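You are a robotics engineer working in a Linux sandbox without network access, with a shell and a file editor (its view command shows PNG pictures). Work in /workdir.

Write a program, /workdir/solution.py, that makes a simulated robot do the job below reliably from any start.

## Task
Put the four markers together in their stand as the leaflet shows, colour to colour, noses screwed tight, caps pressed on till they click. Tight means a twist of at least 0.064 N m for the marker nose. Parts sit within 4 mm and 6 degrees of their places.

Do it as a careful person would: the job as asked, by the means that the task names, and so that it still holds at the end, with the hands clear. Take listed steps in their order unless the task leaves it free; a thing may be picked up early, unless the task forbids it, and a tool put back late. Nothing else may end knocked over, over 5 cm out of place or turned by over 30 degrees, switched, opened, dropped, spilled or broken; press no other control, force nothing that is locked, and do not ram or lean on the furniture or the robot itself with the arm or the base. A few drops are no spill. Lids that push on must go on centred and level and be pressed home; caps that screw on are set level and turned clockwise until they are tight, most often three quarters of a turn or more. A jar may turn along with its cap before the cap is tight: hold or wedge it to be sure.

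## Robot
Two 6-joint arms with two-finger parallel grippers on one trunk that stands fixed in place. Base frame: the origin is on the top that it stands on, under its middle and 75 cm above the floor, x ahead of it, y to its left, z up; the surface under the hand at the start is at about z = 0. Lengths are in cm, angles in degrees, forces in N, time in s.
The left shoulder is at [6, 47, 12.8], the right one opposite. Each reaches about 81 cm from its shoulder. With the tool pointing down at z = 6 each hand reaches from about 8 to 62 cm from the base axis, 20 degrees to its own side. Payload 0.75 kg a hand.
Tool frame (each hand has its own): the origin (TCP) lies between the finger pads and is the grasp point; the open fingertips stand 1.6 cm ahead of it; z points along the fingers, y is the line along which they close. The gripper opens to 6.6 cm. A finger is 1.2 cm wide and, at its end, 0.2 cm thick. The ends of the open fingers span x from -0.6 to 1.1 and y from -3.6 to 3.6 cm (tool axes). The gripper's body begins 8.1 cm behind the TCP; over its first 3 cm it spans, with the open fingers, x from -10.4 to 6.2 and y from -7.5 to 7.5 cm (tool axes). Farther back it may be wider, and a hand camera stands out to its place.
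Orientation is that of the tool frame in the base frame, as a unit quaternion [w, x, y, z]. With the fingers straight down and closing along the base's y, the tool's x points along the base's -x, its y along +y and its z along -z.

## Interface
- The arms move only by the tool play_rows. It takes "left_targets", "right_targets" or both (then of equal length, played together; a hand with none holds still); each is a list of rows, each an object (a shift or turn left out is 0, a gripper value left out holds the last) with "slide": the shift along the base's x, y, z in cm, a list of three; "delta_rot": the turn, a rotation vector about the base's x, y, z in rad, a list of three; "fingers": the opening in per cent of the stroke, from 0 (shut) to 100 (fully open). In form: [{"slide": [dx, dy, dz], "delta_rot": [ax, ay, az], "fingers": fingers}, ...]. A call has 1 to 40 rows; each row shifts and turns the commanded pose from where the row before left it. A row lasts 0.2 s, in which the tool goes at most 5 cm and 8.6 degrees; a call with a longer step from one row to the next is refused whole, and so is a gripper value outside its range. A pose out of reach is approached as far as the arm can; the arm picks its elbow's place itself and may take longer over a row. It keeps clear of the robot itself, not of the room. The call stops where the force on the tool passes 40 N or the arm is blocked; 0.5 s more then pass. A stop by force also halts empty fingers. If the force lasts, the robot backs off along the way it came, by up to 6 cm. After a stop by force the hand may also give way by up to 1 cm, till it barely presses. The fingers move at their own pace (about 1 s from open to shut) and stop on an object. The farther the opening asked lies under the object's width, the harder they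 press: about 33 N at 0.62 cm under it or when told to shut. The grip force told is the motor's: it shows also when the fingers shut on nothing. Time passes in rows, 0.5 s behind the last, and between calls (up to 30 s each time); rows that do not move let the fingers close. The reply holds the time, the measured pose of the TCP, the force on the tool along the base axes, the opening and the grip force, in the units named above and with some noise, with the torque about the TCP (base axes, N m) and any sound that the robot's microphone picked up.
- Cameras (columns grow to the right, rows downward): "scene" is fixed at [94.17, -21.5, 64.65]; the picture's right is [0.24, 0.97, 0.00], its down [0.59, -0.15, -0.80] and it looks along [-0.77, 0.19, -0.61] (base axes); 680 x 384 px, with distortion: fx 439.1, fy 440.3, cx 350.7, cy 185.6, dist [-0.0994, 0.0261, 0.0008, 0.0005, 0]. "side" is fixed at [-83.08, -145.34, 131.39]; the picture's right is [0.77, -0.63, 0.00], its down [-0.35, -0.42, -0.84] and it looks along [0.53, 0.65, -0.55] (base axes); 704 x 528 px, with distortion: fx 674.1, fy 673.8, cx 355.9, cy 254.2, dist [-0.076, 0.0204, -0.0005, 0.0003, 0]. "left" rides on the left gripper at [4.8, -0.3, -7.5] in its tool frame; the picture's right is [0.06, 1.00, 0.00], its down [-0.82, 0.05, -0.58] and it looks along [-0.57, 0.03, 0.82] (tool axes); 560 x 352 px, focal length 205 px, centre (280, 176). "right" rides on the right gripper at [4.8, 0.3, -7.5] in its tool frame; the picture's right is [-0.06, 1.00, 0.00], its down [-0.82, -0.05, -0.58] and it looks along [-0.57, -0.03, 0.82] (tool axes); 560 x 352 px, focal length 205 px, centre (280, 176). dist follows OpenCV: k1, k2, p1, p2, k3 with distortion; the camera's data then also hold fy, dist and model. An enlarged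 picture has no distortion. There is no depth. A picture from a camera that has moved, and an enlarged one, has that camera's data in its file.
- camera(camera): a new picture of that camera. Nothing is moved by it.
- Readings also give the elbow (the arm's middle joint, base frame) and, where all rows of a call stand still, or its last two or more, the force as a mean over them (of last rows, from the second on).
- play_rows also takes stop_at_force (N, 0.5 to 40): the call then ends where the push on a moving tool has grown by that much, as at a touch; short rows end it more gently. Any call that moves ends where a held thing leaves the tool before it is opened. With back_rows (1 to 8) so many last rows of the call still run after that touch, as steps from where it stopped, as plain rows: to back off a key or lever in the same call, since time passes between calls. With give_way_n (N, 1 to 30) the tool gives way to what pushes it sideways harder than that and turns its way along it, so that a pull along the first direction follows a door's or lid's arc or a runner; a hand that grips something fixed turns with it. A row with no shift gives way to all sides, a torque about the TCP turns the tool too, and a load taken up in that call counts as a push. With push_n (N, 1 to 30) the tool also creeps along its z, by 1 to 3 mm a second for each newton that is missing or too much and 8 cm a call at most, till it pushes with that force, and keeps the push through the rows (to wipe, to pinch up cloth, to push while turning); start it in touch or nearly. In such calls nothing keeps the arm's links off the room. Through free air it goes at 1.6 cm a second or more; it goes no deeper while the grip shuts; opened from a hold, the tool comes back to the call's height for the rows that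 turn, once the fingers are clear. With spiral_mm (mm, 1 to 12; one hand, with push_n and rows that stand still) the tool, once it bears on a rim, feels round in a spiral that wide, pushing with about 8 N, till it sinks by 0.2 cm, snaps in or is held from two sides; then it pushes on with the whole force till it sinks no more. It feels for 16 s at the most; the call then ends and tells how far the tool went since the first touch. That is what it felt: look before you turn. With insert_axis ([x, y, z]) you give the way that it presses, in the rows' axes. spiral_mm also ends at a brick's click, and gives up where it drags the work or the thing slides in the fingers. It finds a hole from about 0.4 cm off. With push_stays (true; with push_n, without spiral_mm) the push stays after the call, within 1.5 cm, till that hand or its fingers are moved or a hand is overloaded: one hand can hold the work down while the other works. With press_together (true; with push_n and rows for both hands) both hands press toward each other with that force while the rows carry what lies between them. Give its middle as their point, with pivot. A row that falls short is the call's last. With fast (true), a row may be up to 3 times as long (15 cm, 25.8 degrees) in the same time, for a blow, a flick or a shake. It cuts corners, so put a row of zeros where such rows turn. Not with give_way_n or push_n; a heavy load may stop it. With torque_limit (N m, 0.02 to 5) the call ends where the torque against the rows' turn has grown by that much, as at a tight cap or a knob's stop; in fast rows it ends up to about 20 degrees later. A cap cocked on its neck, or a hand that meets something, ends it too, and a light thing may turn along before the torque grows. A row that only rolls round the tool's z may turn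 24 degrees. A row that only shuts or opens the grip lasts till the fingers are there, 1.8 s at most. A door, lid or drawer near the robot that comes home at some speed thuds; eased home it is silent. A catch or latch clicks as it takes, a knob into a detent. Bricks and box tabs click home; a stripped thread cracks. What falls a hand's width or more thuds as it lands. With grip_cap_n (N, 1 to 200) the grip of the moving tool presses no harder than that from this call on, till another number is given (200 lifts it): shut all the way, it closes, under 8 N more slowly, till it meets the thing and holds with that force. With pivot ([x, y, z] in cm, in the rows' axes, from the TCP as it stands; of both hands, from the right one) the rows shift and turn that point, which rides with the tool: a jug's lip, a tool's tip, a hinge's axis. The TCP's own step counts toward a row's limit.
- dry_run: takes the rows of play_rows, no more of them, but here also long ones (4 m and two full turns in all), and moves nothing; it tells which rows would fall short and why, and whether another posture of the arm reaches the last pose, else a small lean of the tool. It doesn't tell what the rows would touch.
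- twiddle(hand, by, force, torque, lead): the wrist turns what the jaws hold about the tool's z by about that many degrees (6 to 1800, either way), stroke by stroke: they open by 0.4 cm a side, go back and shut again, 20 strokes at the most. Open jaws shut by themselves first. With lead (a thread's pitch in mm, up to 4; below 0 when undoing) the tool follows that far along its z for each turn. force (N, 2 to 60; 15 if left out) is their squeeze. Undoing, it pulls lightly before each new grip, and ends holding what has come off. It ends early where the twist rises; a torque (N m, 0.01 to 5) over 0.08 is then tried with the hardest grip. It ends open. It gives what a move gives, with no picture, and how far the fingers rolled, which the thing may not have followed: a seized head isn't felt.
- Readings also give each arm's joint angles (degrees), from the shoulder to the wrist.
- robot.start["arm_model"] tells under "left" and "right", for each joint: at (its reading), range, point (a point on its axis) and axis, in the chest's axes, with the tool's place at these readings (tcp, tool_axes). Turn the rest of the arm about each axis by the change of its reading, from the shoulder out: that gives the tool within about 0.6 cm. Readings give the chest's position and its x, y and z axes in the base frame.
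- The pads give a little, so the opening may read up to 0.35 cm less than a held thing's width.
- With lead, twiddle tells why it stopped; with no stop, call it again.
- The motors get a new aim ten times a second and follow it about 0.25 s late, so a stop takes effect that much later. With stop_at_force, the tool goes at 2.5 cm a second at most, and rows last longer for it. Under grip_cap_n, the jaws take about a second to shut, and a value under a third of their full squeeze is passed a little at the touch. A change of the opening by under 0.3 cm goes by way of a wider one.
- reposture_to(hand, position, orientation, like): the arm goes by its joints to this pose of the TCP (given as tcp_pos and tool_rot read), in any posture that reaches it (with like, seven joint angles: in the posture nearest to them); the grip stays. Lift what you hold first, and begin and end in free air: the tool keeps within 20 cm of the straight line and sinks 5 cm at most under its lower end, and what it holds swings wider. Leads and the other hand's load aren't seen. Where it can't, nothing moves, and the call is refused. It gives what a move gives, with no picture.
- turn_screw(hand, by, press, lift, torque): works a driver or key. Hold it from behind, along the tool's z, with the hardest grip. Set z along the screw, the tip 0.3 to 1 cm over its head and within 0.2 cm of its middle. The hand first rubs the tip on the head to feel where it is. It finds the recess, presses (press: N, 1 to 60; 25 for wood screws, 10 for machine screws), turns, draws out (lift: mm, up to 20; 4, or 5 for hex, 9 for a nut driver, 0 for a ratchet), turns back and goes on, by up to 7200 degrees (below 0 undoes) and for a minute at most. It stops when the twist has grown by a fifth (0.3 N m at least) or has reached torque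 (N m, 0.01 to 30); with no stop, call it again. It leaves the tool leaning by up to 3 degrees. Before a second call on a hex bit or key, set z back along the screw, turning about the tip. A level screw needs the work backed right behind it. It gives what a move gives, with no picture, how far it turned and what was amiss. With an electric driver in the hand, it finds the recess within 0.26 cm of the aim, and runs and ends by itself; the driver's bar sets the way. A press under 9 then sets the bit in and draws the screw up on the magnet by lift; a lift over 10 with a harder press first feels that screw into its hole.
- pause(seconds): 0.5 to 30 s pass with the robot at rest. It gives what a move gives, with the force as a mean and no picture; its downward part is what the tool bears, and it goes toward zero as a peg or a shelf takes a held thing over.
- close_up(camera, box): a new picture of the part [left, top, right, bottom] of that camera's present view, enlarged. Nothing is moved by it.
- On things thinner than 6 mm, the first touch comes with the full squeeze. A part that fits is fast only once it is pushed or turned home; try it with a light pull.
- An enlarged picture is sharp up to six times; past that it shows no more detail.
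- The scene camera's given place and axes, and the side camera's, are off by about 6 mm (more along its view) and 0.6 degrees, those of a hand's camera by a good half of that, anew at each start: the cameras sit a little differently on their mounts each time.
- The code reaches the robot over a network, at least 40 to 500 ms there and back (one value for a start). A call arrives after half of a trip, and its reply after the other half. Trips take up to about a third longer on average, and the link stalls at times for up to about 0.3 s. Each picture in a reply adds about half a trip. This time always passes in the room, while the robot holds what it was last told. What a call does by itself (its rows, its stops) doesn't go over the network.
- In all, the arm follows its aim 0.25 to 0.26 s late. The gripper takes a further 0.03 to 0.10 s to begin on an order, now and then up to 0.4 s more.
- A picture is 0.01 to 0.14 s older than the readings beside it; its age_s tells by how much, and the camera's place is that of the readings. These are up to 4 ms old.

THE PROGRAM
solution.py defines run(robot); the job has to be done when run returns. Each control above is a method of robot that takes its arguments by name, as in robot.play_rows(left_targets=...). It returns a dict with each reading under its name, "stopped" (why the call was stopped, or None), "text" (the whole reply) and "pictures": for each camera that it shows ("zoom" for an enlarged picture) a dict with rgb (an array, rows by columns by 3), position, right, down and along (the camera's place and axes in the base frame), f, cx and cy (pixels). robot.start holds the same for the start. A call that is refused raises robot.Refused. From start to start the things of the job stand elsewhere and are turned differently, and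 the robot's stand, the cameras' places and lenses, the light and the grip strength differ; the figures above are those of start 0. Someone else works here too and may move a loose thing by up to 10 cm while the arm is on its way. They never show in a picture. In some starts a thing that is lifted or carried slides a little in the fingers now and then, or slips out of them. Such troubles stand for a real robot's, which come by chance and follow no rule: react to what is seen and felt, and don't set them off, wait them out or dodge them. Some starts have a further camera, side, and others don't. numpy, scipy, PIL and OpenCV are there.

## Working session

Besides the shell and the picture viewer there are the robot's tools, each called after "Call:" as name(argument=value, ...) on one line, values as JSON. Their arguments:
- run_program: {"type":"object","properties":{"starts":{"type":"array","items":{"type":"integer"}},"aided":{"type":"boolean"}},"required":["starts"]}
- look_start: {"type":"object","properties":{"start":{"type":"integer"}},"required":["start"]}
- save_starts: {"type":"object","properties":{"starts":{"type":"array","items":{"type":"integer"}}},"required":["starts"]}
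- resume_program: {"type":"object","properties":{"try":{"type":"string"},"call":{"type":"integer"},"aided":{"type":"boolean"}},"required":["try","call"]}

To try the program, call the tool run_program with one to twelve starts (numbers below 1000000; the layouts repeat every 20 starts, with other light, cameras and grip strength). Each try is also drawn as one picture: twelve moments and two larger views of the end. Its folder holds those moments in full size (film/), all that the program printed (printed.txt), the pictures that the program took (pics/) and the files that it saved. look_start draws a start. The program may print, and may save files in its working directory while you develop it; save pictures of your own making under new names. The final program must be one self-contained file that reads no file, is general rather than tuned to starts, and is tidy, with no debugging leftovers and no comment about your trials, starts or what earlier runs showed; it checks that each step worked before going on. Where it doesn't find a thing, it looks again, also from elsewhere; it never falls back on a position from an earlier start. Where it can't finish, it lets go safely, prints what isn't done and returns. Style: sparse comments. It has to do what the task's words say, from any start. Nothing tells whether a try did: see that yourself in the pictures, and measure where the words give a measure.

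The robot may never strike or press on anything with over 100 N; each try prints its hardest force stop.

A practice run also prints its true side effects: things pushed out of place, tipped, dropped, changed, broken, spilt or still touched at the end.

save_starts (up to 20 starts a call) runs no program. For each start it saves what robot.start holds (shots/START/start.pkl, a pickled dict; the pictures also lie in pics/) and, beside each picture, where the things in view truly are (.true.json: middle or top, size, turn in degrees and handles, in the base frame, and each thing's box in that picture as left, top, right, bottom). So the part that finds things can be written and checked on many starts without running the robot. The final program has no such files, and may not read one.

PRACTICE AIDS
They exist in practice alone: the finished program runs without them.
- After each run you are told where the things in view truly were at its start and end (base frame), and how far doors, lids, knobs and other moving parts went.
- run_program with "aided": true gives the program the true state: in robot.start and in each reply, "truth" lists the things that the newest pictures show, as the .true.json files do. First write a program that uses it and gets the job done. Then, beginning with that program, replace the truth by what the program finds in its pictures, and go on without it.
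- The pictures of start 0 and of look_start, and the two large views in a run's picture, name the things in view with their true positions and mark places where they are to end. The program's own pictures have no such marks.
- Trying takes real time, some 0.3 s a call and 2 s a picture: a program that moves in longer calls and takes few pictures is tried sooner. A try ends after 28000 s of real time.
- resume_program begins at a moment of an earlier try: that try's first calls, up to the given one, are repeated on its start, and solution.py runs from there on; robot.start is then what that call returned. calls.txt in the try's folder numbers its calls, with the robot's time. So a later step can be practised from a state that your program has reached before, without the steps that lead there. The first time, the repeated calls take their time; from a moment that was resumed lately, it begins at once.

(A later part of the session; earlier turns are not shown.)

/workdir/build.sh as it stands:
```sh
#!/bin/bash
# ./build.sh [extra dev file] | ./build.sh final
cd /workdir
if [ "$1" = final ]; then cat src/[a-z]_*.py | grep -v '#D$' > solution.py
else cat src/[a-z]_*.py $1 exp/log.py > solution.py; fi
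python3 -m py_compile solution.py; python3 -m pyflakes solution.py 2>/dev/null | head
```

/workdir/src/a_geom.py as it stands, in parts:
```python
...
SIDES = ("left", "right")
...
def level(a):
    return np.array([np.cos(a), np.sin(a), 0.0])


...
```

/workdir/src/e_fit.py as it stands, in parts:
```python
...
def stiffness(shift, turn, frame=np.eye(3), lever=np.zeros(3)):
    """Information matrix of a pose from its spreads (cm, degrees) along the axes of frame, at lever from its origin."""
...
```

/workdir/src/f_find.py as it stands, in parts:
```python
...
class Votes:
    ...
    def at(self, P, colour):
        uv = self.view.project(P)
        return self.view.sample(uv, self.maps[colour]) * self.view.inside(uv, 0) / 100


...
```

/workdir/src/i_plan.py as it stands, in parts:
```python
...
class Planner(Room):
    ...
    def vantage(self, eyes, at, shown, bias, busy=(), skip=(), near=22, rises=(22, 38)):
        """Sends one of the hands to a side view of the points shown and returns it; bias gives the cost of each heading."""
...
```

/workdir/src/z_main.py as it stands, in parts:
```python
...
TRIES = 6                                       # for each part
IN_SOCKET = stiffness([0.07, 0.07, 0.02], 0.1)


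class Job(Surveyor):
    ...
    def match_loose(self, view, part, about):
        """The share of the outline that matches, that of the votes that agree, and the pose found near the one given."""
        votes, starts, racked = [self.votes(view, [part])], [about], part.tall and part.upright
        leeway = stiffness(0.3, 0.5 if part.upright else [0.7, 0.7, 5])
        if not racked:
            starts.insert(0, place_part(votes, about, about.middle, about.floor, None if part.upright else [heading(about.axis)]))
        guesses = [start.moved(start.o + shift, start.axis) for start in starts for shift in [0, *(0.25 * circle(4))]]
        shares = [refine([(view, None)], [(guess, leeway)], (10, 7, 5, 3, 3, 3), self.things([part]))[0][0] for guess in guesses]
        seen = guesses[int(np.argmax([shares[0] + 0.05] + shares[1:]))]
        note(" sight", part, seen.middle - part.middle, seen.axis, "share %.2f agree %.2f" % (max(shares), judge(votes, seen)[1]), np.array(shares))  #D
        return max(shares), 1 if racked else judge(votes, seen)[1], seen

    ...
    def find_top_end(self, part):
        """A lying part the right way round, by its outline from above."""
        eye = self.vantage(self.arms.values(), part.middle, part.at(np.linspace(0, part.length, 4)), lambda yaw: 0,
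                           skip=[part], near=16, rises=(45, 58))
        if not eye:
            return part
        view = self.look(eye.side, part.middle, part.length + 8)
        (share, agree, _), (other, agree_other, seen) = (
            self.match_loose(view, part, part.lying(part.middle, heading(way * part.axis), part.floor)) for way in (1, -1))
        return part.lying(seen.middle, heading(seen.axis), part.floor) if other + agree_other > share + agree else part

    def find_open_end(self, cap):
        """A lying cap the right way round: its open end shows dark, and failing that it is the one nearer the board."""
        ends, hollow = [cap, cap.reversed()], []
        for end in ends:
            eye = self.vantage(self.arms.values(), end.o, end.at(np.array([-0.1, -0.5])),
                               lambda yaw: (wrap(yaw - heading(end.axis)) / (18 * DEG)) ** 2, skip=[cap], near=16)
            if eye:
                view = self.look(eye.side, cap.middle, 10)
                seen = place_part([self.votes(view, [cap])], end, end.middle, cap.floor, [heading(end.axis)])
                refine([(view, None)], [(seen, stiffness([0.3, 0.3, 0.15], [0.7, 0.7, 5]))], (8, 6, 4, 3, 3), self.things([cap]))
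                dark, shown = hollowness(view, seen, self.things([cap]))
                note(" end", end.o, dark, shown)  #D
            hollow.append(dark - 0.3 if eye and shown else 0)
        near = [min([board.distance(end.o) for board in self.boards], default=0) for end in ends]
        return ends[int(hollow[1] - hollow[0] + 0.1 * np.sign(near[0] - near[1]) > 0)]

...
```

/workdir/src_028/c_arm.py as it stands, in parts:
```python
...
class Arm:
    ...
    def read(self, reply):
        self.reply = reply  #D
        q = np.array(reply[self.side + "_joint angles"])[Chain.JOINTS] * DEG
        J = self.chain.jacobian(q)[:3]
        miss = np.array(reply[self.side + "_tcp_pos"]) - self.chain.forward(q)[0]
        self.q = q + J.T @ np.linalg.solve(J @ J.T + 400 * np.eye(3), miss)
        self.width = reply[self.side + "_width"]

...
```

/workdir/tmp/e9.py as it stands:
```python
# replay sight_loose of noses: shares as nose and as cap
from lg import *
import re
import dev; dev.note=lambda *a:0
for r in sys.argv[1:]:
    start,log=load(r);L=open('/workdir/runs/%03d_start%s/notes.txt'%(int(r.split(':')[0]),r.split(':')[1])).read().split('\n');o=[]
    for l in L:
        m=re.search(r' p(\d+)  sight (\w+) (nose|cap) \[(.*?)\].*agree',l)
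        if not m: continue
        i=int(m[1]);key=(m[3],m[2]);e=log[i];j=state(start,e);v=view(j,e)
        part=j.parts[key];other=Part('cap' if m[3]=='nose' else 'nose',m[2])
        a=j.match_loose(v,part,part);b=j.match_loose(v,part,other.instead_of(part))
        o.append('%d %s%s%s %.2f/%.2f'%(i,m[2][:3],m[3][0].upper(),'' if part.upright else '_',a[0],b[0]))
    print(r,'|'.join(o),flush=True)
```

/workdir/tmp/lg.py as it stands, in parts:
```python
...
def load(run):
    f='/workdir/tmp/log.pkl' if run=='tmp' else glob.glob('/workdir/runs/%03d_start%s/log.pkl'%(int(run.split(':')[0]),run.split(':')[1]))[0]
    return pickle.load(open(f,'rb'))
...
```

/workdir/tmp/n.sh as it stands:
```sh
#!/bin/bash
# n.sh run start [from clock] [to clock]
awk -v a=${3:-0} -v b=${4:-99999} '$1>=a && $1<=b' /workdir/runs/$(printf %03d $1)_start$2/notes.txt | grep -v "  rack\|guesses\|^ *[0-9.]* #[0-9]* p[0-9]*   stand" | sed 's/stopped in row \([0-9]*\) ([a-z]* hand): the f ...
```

```bash
cd /workdir; grep -n -E "TROUBLE|SIM (drop|slip)|black|stock" tmp/s2.txt | cut -c1-230 | head -50; cat tmp/sim.py | wc -l
```

```text
1:   SIM fitted black barrel [-0.05 -0.07  0.  ]
5:   SIM slip black cartridge [16.    8.    0.65]
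6:black cartridge: the black cartridge slipped out of the fingers
7:black cartridge: the fingers did not close on the black cartridge
11:black cartridge: the fingers did not close on the black cartridge
12:black cartridge: the fingers did not close on the black cartridge
13:black cartridge: the fingers did not close on the black cartridge
14:black cartridge: the fingers did not close on the black cartridge
21:not done: black cartridge, black nose, black cap
81
```

```bash
cd /workdir; cat tmp/sim.py; ls tmp/notes.txt notes.txt 2>&1; grep -n -E "black" tmp/notes.txt | cut -c1-230 | head -50
```

```text
# crude offline stand-in with painted pictures, to exercise the code paths
from world import *
import dev;exec(compile(open('/workdir/exp/log.py').read(),'/workdir/exp/log.py','exec'),dev.__dict__)
RGB=dict(red=(190,35,35),green=(30,140,60),blue=(35,65,190),black=(28,28,30))
class Sim(Fake):
    def __init__(s,n,events=()):
        super().__init__(n%20);w=world(n);s.true=fill(Planner(s),w);s.P=s.true.parts;s.held={};s.turn={};s.events=list(events);s.npick=0
        for k,p in list(s.P.items()):
            if p.upright: s.P[k]=p.moved(p.o)
        s.arms=s.true.arms
    def sync(s):
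        for k,a in s.arms.items():
            a.q=s.q[k];a.width=s.w[k]
            if k in s.held: s.P[s.held[k].key]=s.held[k].out_of(*a.pose())
    def play_rows(s,**k):
        side='left' if 'left_targets' in k else 'right';rows=k[side+'_targets'];a=s.arms[side];stopped=None;text=''
        assert 1<=len(rows)<=40;json.dumps(k)
        if any(r.get('fingers',1)==0 for r in rows):
            p,R=a.pose();near=[x for x in s.P.values() if x.distance(p+R@PINCH)<0.1]
            near=[x for x in near if not(x.key in s.true.fitted and x.kind in KINDS[:2])]
            near.sort(key=lambda x:-KINDS.index(x.kind))
            if near:
                s.hold[side]=2*near[0].radius-.08
                if near[0].key not in s.true.fitted: s.held[side]=near[0].into(p,R);s.npick+=1
                s.touch=near[0]
        if any(r.get('fingers',0)*.066>s.hold[side]>0 for r in rows):
            s.hold[side]=0
            if side in s.held:
                x=s.P[s.held.pop(side).key];seat=s.true.seat(x)
                if norm((x.o-seat.o)[:2])<.5: 
                    print('   SIM fitted',x,x.o-seat.o);s.P[x.key]=seat.raised(.6*(x.kind=='nose'));s.true.fitted.add(x.key)
                else: print('   SIM left',x,x.o,x.axis)
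        if 'torque_limit' in k and s.hold[side]:
            x=s.touch;t=s.turn.get(x.key,0);by=sum(norm(r.get('delta_rot',[0])) for r in rows)
            if t+by>1100*DEG: rows=rows[:max(1,int(len(rows)*(1100*DEG-t)/by))];stopped='the torque grew'
            s.turn[x.key]=t=min(t+by,1100*DEG);s.P[x.key]=s.true.seat(x).raised(.6*(1-t/(1100*DEG)))
        o=super().play_rows(**{side+'_targets':rows});s.sync()
        if side in s.held:
            x=s.P[s.held[side].key];seat=s.true.seat(x)
            low=seat.o[2]+.6*(x.kind=='nose') if norm((x.o-seat.o)[:2])<.5 else 0 if x.upright else x.shape['lying'][1]
            if x.o[2]<low-.03:
                p,R=a.pose();s.q[side]=a.chain.inverse(p+UP*(low-x.o[2]),R);s.cmd[side]=s.q[side]+a.lead(s.q[side],0);s.sync();o=super().play_rows(**{side+'_targets':[{}]});stopped='force';text='heard: snap'*(x.kind=='cap')
            if ('slip',s.npick) in s.events and x.o[2]>8:
                s.events.remove(('slip',s.npick));s.held.pop(side);s.hold[side]=s.w[side]=0;s.P[x.key]=x.lying(next(s.true.spare_places(x,[x])).o,1.0);o=super().play_rows(**{side+'_targets':[{}]});stopped='left the tool';print('   SIM slip',x,s.P[x.key].middle)
            if ('stand',s.npick) in s.events:
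                s.events.remove(('stand',s.npick));old=copy.copy(s.true.stand);s.true.stand.o=old.o+[-2,3,0];s.true.stand.R=rot_z(.1)@old.R;s.true.square_up();print('   SIM stand moved')
        o.update(stopped=stopped,text=text,left_force=[0,0,0],right_force=[0,0,0]);return o
    def close_up(s,camera,box): return {'pictures':{'zoom':s.render(camera,box)}}
    def camera(s,camera): return {'pictures':{camera:s.render(camera)}}
    def render(s,cam,box=None):
        p=dict(s.start['pictures'][cam]);h,w=p['rgb'].shape[:2];p['dist']=None;p.pop('fy',None)
        if box:
            assert box[0]>=0 and box[1]>=0 and box[2]<=w and box[3]<=h,box
            z=w/(box[2]-box[0]);p['f']*=z;p['cx']=(p['cx']-box[0])*z;p['cy']=(p['cy']-box[1])*z
        if cam in s.arms:
            a=s.arms[cam];C,R=a.camera_pose(a.q);p.update(position=C+a.eye_shift,right=R[:,0],down=R[:,1],along=R[:,2])
        else: C,R=np.array(p['position']),camera_axes(p)
        S=2;im=np.full((h*S,w*S,3),150,np.uint8)
        def poly(P,col):
            Y=(np.asarray(P)-C)@R;Y=Y[Y[:,2]>1]
            if len(Y)>2: cv2.fillConvexPoly(im,cv2.convexHull(np.int32(np.clip((Y[:,:2]/Y[:,2:]*p['f']+[p['cx'],p['cy']])*S-.5,-2e4,2e4)*16)),col,cv2.LINE_AA,4)
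        def grid(o,Rb,half,n=12): return o+np.array(list(itertools.product(*[np.linspace(-x,x,n if x>3 else 2) for x in half])))@Rb.T
        T=s.true;poly(grid(T.easel.o+14.85*T.easel.R[:,0],T.easel.R,[14.85,21,0]),(235,235,235))
        for b in T.boards: poly(grid(b.middle+.8*UP,b.R,[12,7,0]),(130,105,75) if b.rails else (185,165,125))
        st=T.stand;poly(grid(st.middle,st.R,st.half),(170,170,175));poly(grid(st.o,st.R,[13.5,4,0]),(215,215,220))
        for i,c in enumerate(st.colours): poly(st.socket(i)+2.17*circle(40),RGB[c]);poly(st.socket(i)+1.25*circle(40),(90,90,90))
        def order(x): return (-round(norm((x.middle-C)[:2]) if x.key not in T.fitted else norm((T.on_axis(x.colour,0)-C)[:2]),3),KINDS.index(x.kind))
        for x in sorted(s.P.values(),key=order):
            lo=0
            if x.key in T.fitted and x.kind in KINDS[:2]: lo=2.95 if x.kind=='barrel' else 9.1
            hs=np.unique(np.clip(np.r_[x.h,np.ravel(x.shape['white'])],lo,99));segs=list(zip(hs,hs[1:]))
            if (C-x.middle)@x.axis<0: segs=segs[::-1]
            for h0,h1 in segs:
                ring=lambda h,k=1:x.at(h)+k*np.interp(h,x.h,x.r)*circle(28)@x.R.T
                col=(245,245,245) if any(a<(h0+h1)/2<b for a,b in x.shape['white']) else RGB[x.colour]
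                poly(np.vstack([ring(h0),ring(h1)]),col)
            if x.kind=='cap' and (C-x.o)@x.axis<0: poly(ring(0,.85),tuple(int(v*.3) for v in RGB[x.colour]))
            if x.kind=='barrel' and (C-x.at(9.5))@x.axis>0: poly(ring(9.5,.8),(120,120,120))
        p['rgb']=cv2.resize(im,(w,h),interpolation=cv2.INTER_AREA);return p
if __name__=='__main__':
    os.chdir('/workdir/tmp');s=Sim(int(sys.argv[1]),[(a.split(':')[0],int(a.split(':')[1])) for a in sys.argv[2:]]);dev.run(s)
ls: cannot access 'notes.txt': No such file or directory
tmp/notes.txt
8:  58.2 #42 p19   rack black cartridge 49.0 0.96
11:  58.2 #42 p19   rack black barrel 22.1 0.94
14:  58.2 #42 p19 stock [57.21 -4.67  0.7 ] [array([38.4, 19.6,  0. ]), array([ 40. , -26.8,   0. ])] [] [('black cap', [31.3, -35.3, 1.2])]
15:  58.2 #42 p19 pick black barrel [41.6  23.4   5.55] left lean 15 spin 330
16:  60.8 #44 p20  sight black barrel [ 0.15 -0.21  0.18] [ 0.02 -0.    1.  ] share 0.86 agree 1.00 [0.85 0.85 0.85 0.86 0.85]
18:  67.0 #48 p20 insert black barrel [13.14 -8.44  3.7 ] spin 270
30:  92.4 #65 p25  inspect black barrel [ 0.03  0.   -0.01] [-0.04  0.12] merit 0.92 agree 0.91
79: 206.0 #136 p43 pick black cartridge [35.8 16.4  6.1] left lean 15 spin 315
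80: 209.6 #138 p44  sight black cartridge [ 0.04 -0.11  0.35] [0.01 0.   1.  ] share 0.91 agree 1.00 [0.91 0.91 0.8  0.8  0.91]
82: 215.6 #142 p44 insert black cartridge [12.91 -8.37 10.25] spin 270
84: 220.6 #143 p44 TROUBLE the black cartridge slipped out of the fingers
86: 239.8 #152 p45  inspect black cartridge [ 0.   -0.02 -0.39] [ 0.02 -0.13] merit 0.18 agree 0.00
87: 239.8 #152 p45 TROUBLE the black cartridge is not on its marker
94: 280.8 #179 p58   rack black cartridge -19.9 0.00
96: 280.8 #179 p58   rack black barrel -8.8 0.00
97: 280.8 #179 p58 stock [57.23 -4.7   0.7 ] [array([38.4, 19.6,  0. ]), array([ 40. , -26.8,   0. ])] [] [('black barrel', [13.2, -8.5, 5.5]), ('red barrel', [18.6, -4.7, 5.5]), ('blue barrel', [24.0, -0.9, 5.5]), ('green barrel'
98: 286.0 #181 p59  sight black cartridge [-0.24  0.14 -0.05] [ 0.53  0.85 -0.01] share 0.93 agree 1.00 [0.93 0.93 0.93 0.93 0.93 0.93 0.93 0.93 0.93 0.93]
99: 286.0 #181 p59  sight black cartridge [-1.18 -1.4   0.27] [-0.53 -0.84 -0.02] share 0.91 agree 0.99 [0.9  0.87 0.87 0.91 0.91 0.85 0.85 0.85 0.85 0.85]
100: 286.0 #181 p59 pick black cartridge [15.61  7.64  0.65] left lean 66 spin 0
101: 290.2 #183 p60  sight black cartridge [0.36 0.24 0.42] [0.54 0.84 0.01] share 1.00 agree 1.00 [0.77 0.75 0.75 1.   1.   1.   1.   1.   1.   0.78]
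103: 294.6 #186 p60 TROUBLE the fingers did not close on the black cartridge
110: 350.8 #221 p73   rack black cartridge -19.9 0.00
112: 350.8 #221 p73   rack black barrel -8.8 0.00
113: 350.8 #221 p73 stock [57.23 -4.7   0.7 ] [array([38.4, 19.6,  0. ]), array([ 40. , -26.8,   0. ])] [] [('black barrel', [13.2, -8.5, 5.5]), ('red barrel', [18.6, -4.7, 5.5]), ('blue barrel', [24.0, -0.9, 5.5]), ('green barrel
168: 446.0 #292 p92  sight black cartridge [-0.19  0.29  0.1 ] [0.53 0.85 0.  ] share 0.98 agree 1.00 [0.98 0.98 0.98 0.98 0.98 0.98 0.98 0.98 0.98 0.98]
169: 446.0 #292 p92  sight black cartridge [-0.81 -0.73  0.07] [-0.54 -0.84 -0.  ] share 0.88 agree 1.00 [0.86 0.86 0.86 0.86 0.86 0.87 0.87 0.87 0.88 0.88]
170: 446.0 #292 p92 pick black cartridge [15.61  7.64  0.65] left lean 66 spin 0
171: 450.0 #294 p93  sight black cartridge [0.36 0.24 0.42] [0.54 0.84 0.01] share 1.00 agree 1.00 [0.77 0.76 0.75 1.   1.   1.   1.   1.   1.   0.78]
173: 454.4 #297 p93 TROUBLE the fingers did not close on the black cartridge
175: 505.8 #331 p106 stock [57.23 -4.7   0.7 ] [array([38.4, 19.6,  0. ]), array([ 40. , -26.8,   0. ])] [] [('black barrel', [13.2, -8.5, 5.5]), ('red barrel', [18.6, -4.7, 5.5]), ('blue barrel', [24.0, -0.9, 5.5]), ('green barre
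176: 509.8 #333 p107  sight black cartridge [0.16 0.44 0.25] [0.54 0.84 0.01] share 0.97 agree 1.00 [0.96 0.96 0.96 0.96 0.97 0.96 0.96 0.96 0.96 0.96]
177: 509.8 #333 p107  sight black cartridge [-0.5  -0.64  0.16] [-0.54 -0.84 -0.01] share 0.90 agree 0.96 [0.9  0.9  0.9  0.89 0.89 0.85 0.85 0.85 0.85 0.84]
178: 509.8 #333 p107 pick black cartridge [15.61  7.64  0.65] left lean 66 spin 0
179: 514.8 #335 p108  sight black cartridge [0.36 0.24 0.42] [0.54 0.84 0.01] share 1.00 agree 1.00 [0.78 0.75 0.75 1.   1.   1.   1.   1.   1.   0.78]
181: 519.2 #338 p108 TROUBLE the fingers did not close on the black cartridge
183: 569.0 #372 p121 stock [57.23 -4.7   0.7 ] [array([38.4, 19.6,  0. ]), array([ 40. , -26.8,   0. ])] [] [('black barrel', [13.2, -8.5, 5.5]), ('red barrel', [18.6, -4.7, 5.5]), ('blue barrel', [24.0, -0.9, 5.5]), ('green barre
184: 573.0 #374 p122  sight black cartridge [0.16 0.44 0.25] [0.54 0.84 0.01] share 0.97 agree 1.00 [0.96 0.96 0.96 0.96 0.97 0.96 0.96 0.96 0.96 0.96]
185: 573.0 #374 p122  sight black cartridge [-0.5  -0.64  0.16] [-0.54 -0.84 -0.01] share 0.90 agree 0.96 [0.9  0.9  0.9  0.89 0.89 0.85 0.85 0.85 0.85 0.84]
186: 573.0 #374 p122 pick black cartridge [15.61  7.64  0.65] left lean 66 spin 0
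187: 578.0 #376 p123  sight black cartridge [0.36 0.24 0.42] [0.54 0.84 0.01] share 1.00 agree 1.00 [0.78 0.75 0.75 1.   1.   1.   1.   1.   1.   0.78]
189: 582.4 #379 p123 TROUBLE the fingers did not close on the black cartridge
191: 632.2 #413 p136 stock [57.23 -4.7   0.7 ] [array([38.4, 19.6,  0. ]), array([ 40. , -26.8,   0. ])] [] [('black barrel', [13.2, -8.5, 5.5]), ('red barrel', [18.6, -4.7, 5.5]), ('blue barrel', [24.0, -0.9, 5.5]), ('green barre
192: 636.2 #415 p137  sight black cartridge [0.16 0.44 0.25] [0.54 0.84 0.01] share 0.97 agree 1.00 [0.96 0.96 0.96 0.96 0.97 0.96 0.96 0.96 0.96 0.96]
193: 636.2 #415 p137  sight black cartridge [-0.5  -0.64  0.16] [-0.54 -0.84 -0.01] share 0.90 agree 0.96 [0.9  0.9  0.9  0.89 0.89 0.85 0.85 0.85 0.85 0.84]
194: 636.2 #415 p137 pick black cartridge [15.61  7.64  0.65] left lean 66 spin 0
195: 641.2 #417 p138  sight black cartridge [0.36 0.24 0.42] [0.54 0.84 0.01] share 1.00 agree 1.00 [0.78 0.75 0.75 1.   1.   1.   1.   1.   1.   0.78]
197: 645.6 #420 p138 TROUBLE the fingers did not close on the black cartridge
199: 695.4 #454 p151 stock [57.23 -4.7   0.7 ] [array([38.4, 19.6,  0. ]), array([ 40. , -26.8,   0. ])] [] [('black barrel', [13.2, -8.5, 5.5]), ('red barrel', [18.6, -4.7, 5.5]), ('blue barrel', [24.0, -0.9, 5.5]), ('green barre
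```

```bash
cd /workdir; sed -n 98,104p tmp/notes.txt | cut -c1-230; cd tmp; python3 lg.py tmp 59 60 x2
```

```text
 286.0 #181 p59  sight black cartridge [-0.24  0.14 -0.05] [ 0.53  0.85 -0.01] share 0.93 agree 1.00 [0.93 0.93 0.93 0.93 0.93 0.93 0.93 0.93 0.93 0.93]
 286.0 #181 p59  sight black cartridge [-1.18 -1.4   0.27] [-0.53 -0.84 -0.02] share 0.91 agree 0.99 [0.9  0.87 0.87 0.91 0.91 0.85 0.85 0.85 0.85 0.85]
 286.0 #181 p59 pick black cartridge [15.61  7.64  0.65] left lean 66 spin 0
 290.2 #183 p60  sight black cartridge [0.36 0.24 0.42] [0.54 0.84 0.01] share 1.00 agree 1.00 [0.77 0.75 0.75 1.   1.   1.   1.   1.   1.   0.78]
 293.6 #185 p60  at grip [-0.  0.  0.]
 294.6 #186 p60 TROUBLE the fingers did not close on the black cartridge
 350.8 #221 p73 stand [21.62 -3.3   3.7 ] 34.89236030578602 0.8062283737024222
```

View /workdir/tmp/m.png

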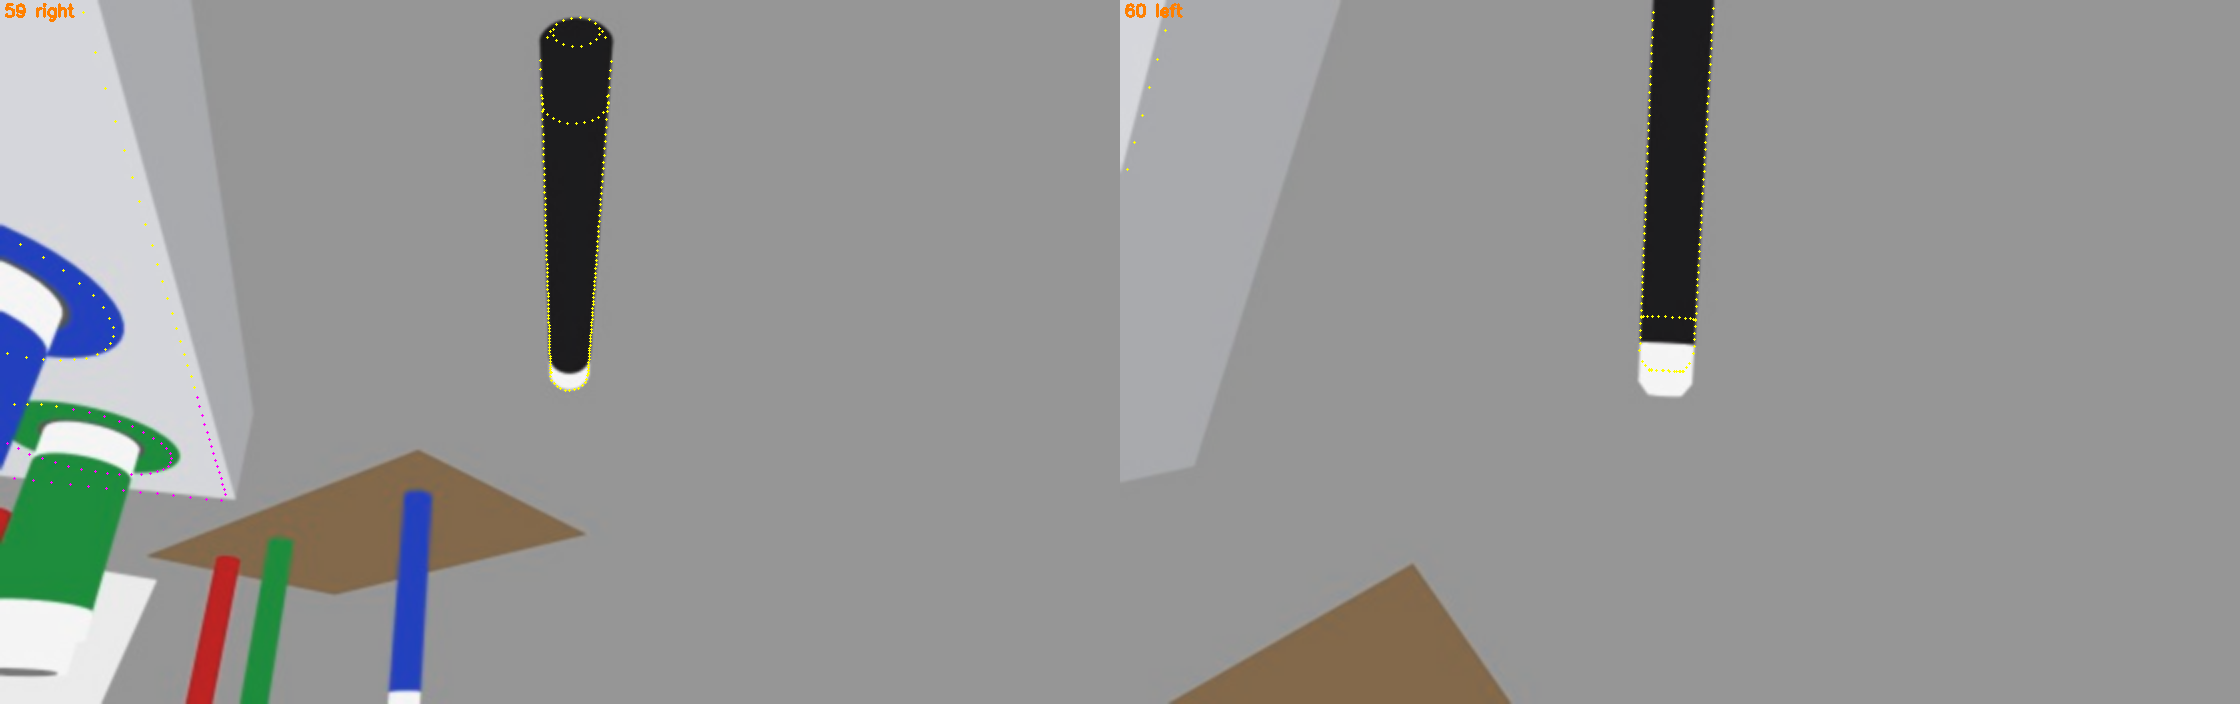

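```bash
cd /workdir/runs; grep -h -E " sight \w+ (cartridge|barrel) .*agree" 02[2-8]_*/notes.txt | python3 -c "
import sys,re,numpy as np
for l in sys.stdin:
    m=re.search(r'sight (\w+ \w+) \[(.*?)\] \[(.*?)\] (share.*?)\[',l)
    ax=np.array(m[3].split(),float)
    if ax[2]<0.5: print(m[1],m[2],'|',m[3],m[4])
"; cd ..; cd tmp; ./n.sh 28 500 | grep -E "green cartridge" | cut -c1-200 | head -40
```

```text
 330.4 #203 p69 pick green cartridge [36.5 22. 6.1] left lean 28 spin 90
 342.8 #206 p70 sight green cartridge [-0.02 -0.2 -0.03] [-0. -0. 1.] share 0.93 agree 1.00 [0.92 0.91 0.93 0.92 0.93]
 352.7 #212 p70 insert green cartridge [27.43 -7.05 10.25] spin 285
 354.6 #213 p70 INJECT drop green cartridge 5 29 [36.04 19.88 9.38]
 356.9 #215 p70 TROUBLE the green cartridge slipped out of the fingers
 370.9 #224 p71 inspect green cartridge [-0.01 0.01 0.29] [-0.1 0.07] merit 0.45 agree 0.00
 370.9 #224 p71 TROUBLE the green cartridge is not on its marker
 413.5 #251 p84 TROUBLE no hand can take the green cartridge to the stand
 587.5 #359 p115 TROUBLE no hand can take the green cartridge to the stand
 643.3 #393 p128 TROUBLE no hand can take the green cartridge to the stand
 696.8 #426 p141 pick green cartridge [36.33 12.56 0.65] left lean 66 spin 0
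 711.0 #428 p142 sight green cartridge [-0.19 -0.16 0.25] [-0.03 1. 0. ] share 0.83 agree 0.99 [0.8 0.8 0.8 0.8 0.8 0.8 0.8 0.83 0.8 0.8 ]
 719.3 #433 p142 insert green cartridge [27.5 -7.1 10.25] spin 0
 756.5 #457 p147 inspect green cartridge [ 0.05 -0. 0.38] [ 0.37 -0.01] merit 0.72 agree 0.00
 756.5 #457 p147 TROUBLE the green cartridge stands 0.4 cm too highTraceback (most recent call last):
  File "<string>", line 5, in <module>
    ax=np.array(m[3].split(),float)
                ~^^^
TypeError: 'NoneType' object is not subscriptable
```

```bash
cd /workdir/tmp; python3 lg.py 28:500 142 147 x2 raw; cd ../runs; grep -h -E " sight \w+ (cartridge|barrel) .*agree" 02[2-8]_*/notes.txt | python3 -c "
import sys,re,numpy as np
for l in sys.stdin:
    m=re.search(r'sight (\w+ \w+) \[(.*?)\] \[(.*?)\] (share.*?agree \S+)',l)
    if m and float(m[3].split()[2])<0.5: print(m[1],m[2],'|',m[3],m[4])
"; grep -E " sight \w+ (cartridge|barrel) .*agree" 02[2-8]_*/notes.txt | grep -v -E " 1\. *\] share" | cut -c1-60
```

```text
green cartridge -0.19 -0.16  0.25 | -0.03  1.    0.   share 0.83 agree 0.99
blue barrel 0.03 0.08 0.05 | -0.17  0.99 -0.03 share 0.98 agree 0.97
blue barrel  0.03 -0.09 -0.06 | -1.   -0.01 -0.01 share 0.91 agree 0.96
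red barrel 0.06 0.17 0.03 |  0.04  1.   -0.01 share 0.93 agree 0.97
028_start500/notes.txt: 711.0 #428 p142  sight green cartrid
028_start505/notes.txt: 269.0 #150 p47  sight blue barrel [0
028_start505/notes.txt: 305.7 #163 p48  sight blue barrel [ 
028_start514/notes.txt: 209.3 #125 p41  sight red barrel [0.
```

View /workdir/tmp/m.png

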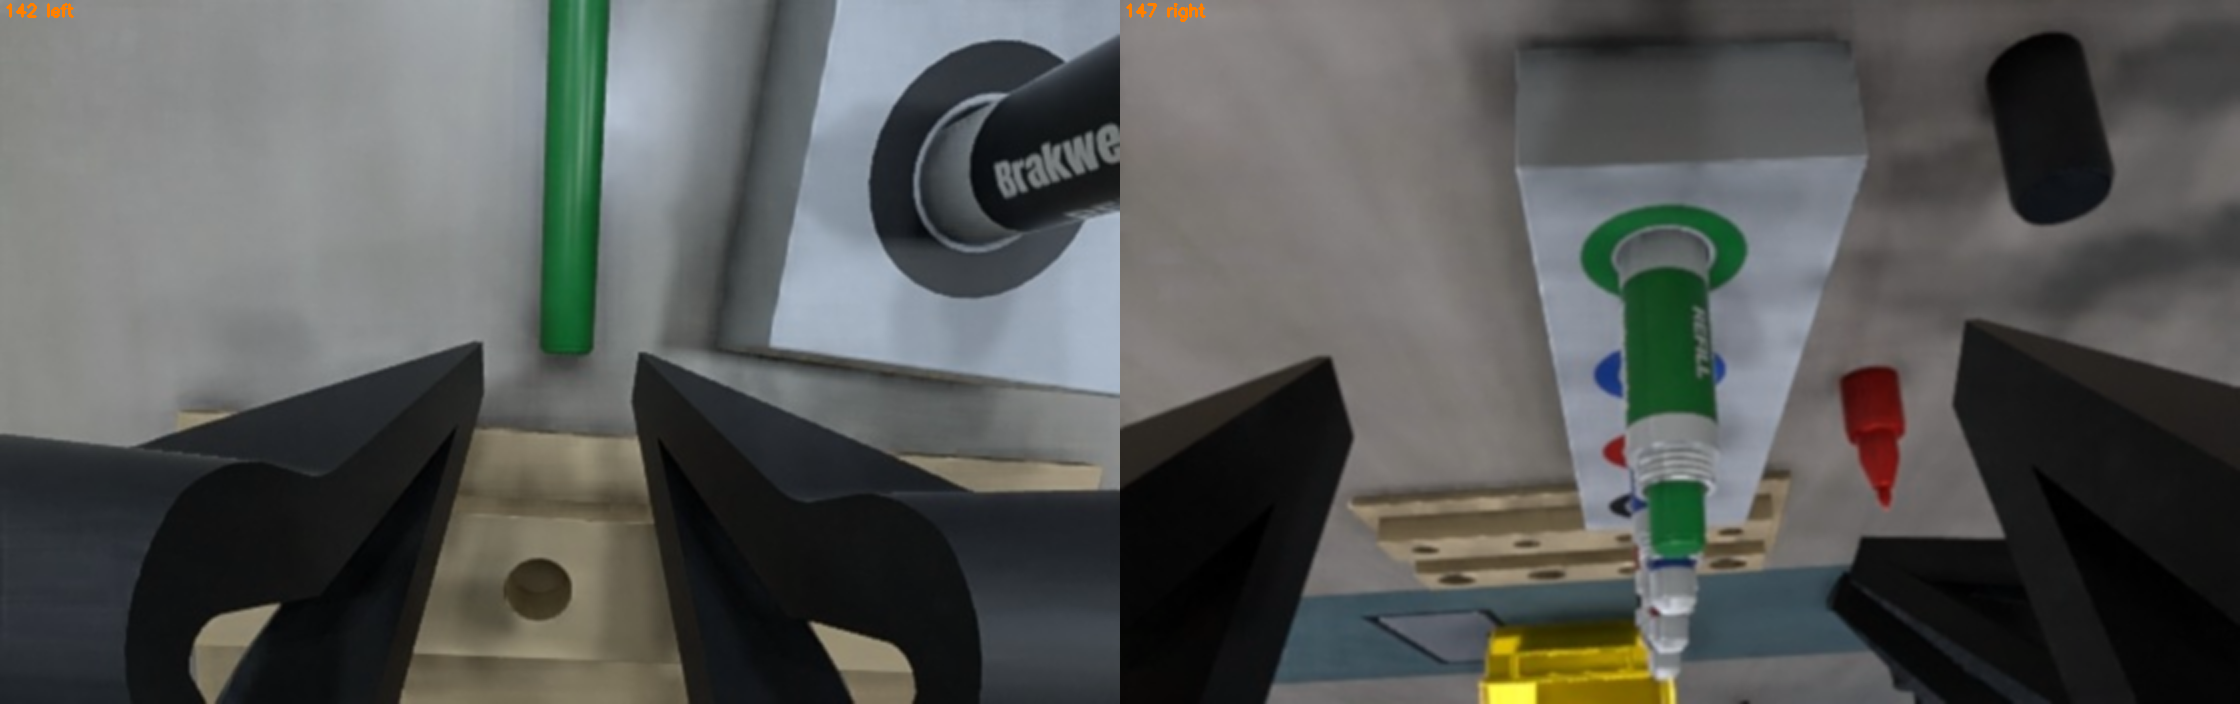

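```bash
cd /workdir; python3 - <<'E'
p='src/z_main.py'
s=open(p).read()
old='''        eye = self.vantage(self.arms.values(), part.middle, part.at(np.linspace(0, part.length, 4)), lambda yaw: 0,
                           skip=[part], near=16, rises=(45, 58))
'''
new='''        eye = self.vantage(self.arms.values(), part.middle, part.at(np.linspace(0, part.length, 4)),
                           lambda yaw: 3 * (level(yaw) @ part.axis) ** 2, skip=[part], near=16, rises=(45, 58))
'''
assert old in s
s=s.replace(old,new)
old='''        leeway = stiffness(0.3, 0.5 if part.upright else [0.7, 0.7, 5])
'''
new='''        leeway = stiffness(0.3, 0.5) if part.upright else LYING
'''
assert old in s
s=s.replace(old,new)
old='''stiffness([0.3, 0.3, 0.15], [0.7, 0.7, 5]))], (8'''
new='''LYING)], (8'''
assert old in s
s=s.replace(old,new)
s=s.replace('''IN_SOCKET = stiffness([0.07, 0.07, 0.02], 0.1)
''','''IN_SOCKET = stiffness([0.07, 0.07, 0.02], 0.1)
LYING = stiffness([0.3, 0.3, 0.15], [0.7, 0.7, 5])
''')
open(p,'w').write(s)
E
./build.sh; (timeout 560 python3 tmp/sim.py 108 slip:5 > tmp/s2.txt 2>&1 &) ; cd tmp; timeout 200 python3 e9.py 28:514 28:511 28:510 25:404; sleep 240; cd ..;  tail -n 8 tmp/s2.txt | cut -c1-250
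```

```text
28:514 85 blaN_ 0.84/0.35|101 redN 0.92/0.73|111 greN_ 0.57/0.47|126 greN_ 0.80/0.53|127 greN_ 0.83/0.45|137 bluN 0.83/0.42|147 blaC 0.83/0.41|153 redC 0.78/0.43|159 greC 0.72/0.37|167 bluC_ 0.93/0.32|168 bluC_ 0.90/0.27
28:511 70 blaN 0.73/0.57|85 blaN_ 0.84/0.44|86 blaN_ 0.84/0.35|96 redN 0.84/0.51|106 bluN 0.79/0.56|118 greN 0.75/0.71|128 blaC 0.82/0.48|134 redC 0.81/0.46|140 bluC 0.77/0.38|146 greC 0.80/0.47
28:510 83 greN 0.80/0.51|93 bluN 0.78/0.59|103 redN 0.87/0.72|113 blaN 0.82/0.50|123 greC 0.78/0.45|140 greC_ 0.95/0.42|141 greC_ 0.82/0.18|147 bluC 0.85/0.40|153 redC 0.78/0.50|159 blaC 0.81/0.45
25:404 68 greN 0.79/0.48|107 bluN_ 0.80/0.37|117 redN 0.80/0.50|127 blaN 0.76/0.66|140 greC 0.81/0.46|146 bluC 0.80/0.46|152 redC 0.81/0.35|158 blaC 0.77/0.52
```

```bash
cd /workdir; sleep 45; tail -n 8 tmp/s2.txt | cut -c1-250; cp -r src src_029; ./build.sh
```

```text
   SIM fitted red nose [-0.04 -0.04  0.6 ]
   SIM fitted blue nose [-0.01  0.05  0.6 ]
   SIM fitted green nose [0.01 0.03 0.6 ]
   SIM fitted red cap [ 0.02 -0.1   0.65]
   SIM fitted blue cap [-0.06 -0.06  1.03]
   SIM fitted green cap [-0.04 -0.07  1.07]
not done: black cartridge, black nose, black cap
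clock 1294 cpu 335 real 399 pics 200
```

```bash
cd /workdir; grep -n -E "black cartridge|at grip" tmp/notes.txt | cut -c1-200 | sed -n 8,24p; cat > tmp/dbg.py <<'E'
from lg import *
start,log=load('tmp')
for s in SIDES: print(s,log[60]['arms'][s]['cal'][:12]*np.r_[[57.3]*6,[1]*3,[57.3]*3])
E
cd tmp; python3 dbg.py
```

```text
81: 213.2 #140 p44  at grip [ 0.   -0.01  0.  ]
82: 215.6 #142 p44 insert black cartridge [12.91 -8.37 10.25] spin 270
84: 220.6 #143 p44 TROUBLE the black cartridge slipped out of the fingers
86: 239.8 #152 p45  inspect black cartridge [ 0.   -0.02 -0.39] [ 0.02 -0.13] merit 0.18 agree 0.00
87: 239.8 #152 p45 TROUBLE the black cartridge is not on its marker
94: 280.8 #179 p58   rack black cartridge -19.9 0.00
97: 280.8 #179 p58 stock [57.23 -4.7   0.7 ] [array([38.4, 19.6,  0. ]), array([ 40. , -26.8,   0. ])] [] [('black barrel', [13.2, -8.5, 5.5]), ('red barrel', [18.6, -4.7, 5.5]), ('blue barrel', [24.0
98: 286.0 #181 p59  sight black cartridge [-0.1   0.17 -0.12] [ 0.54  0.84 -0.  ] share 0.94 agree 0.98 [0.94 0.94 0.94 0.94 0.94 0.94 0.94 0.94 0.94 0.94]
99: 286.0 #181 p59  sight black cartridge [-0.09  0.03 -0.04] [-0.54 -0.84 -0.  ] share 0.88 agree 0.91 [0.63 0.65 0.65 0.62 0.61 0.86 0.85 0.87 0.88 0.85]
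100: 286.0 #181 p59 pick black cartridge [15.61  7.64  0.65] left lean 66 spin 0
101: 295.0 #184 p60  sight black cartridge [0.37 0.24 0.35] [0.54 0.84 0.01] share 1.00 agree 1.00 [0.76 0.78 0.76 1.   1.   1.   1.   1.   1.   0.78]
102: 298.4 #186 p60  at grip [-0.  0.  0.]
103: 299.4 #187 p60 TROUBLE the fingers did not close on the black cartridge
110: 349.8 #221 p73   rack black cartridge -19.9 0.00
113: 349.8 #221 p73 stock [57.23 -4.7   0.7 ] [array([38.4, 19.6,  0. ]), array([ 40. , -26.8,   0. ])] [] [('black barrel', [13.2, -8.5, 5.5]), ('red barrel', [18.6, -4.7, 5.5]), ('blue barrel', [24.
116: 356.4 #225 p74  at grip [0. 0. 0.]
134: 388.0 #248 p80  at grip [ 0. -0.  0.]
left [ 0.27  1.87 -1.04  0.33  0.63  0.54 -0.03 -0.01 -0.68  0.07  0.06 -0.01]
right [ 0.6  -0.31  0.55 -0.19 -0.2   0.25 -0.02  0.06 -0.13  0.17 -0.02  0.  ]
```

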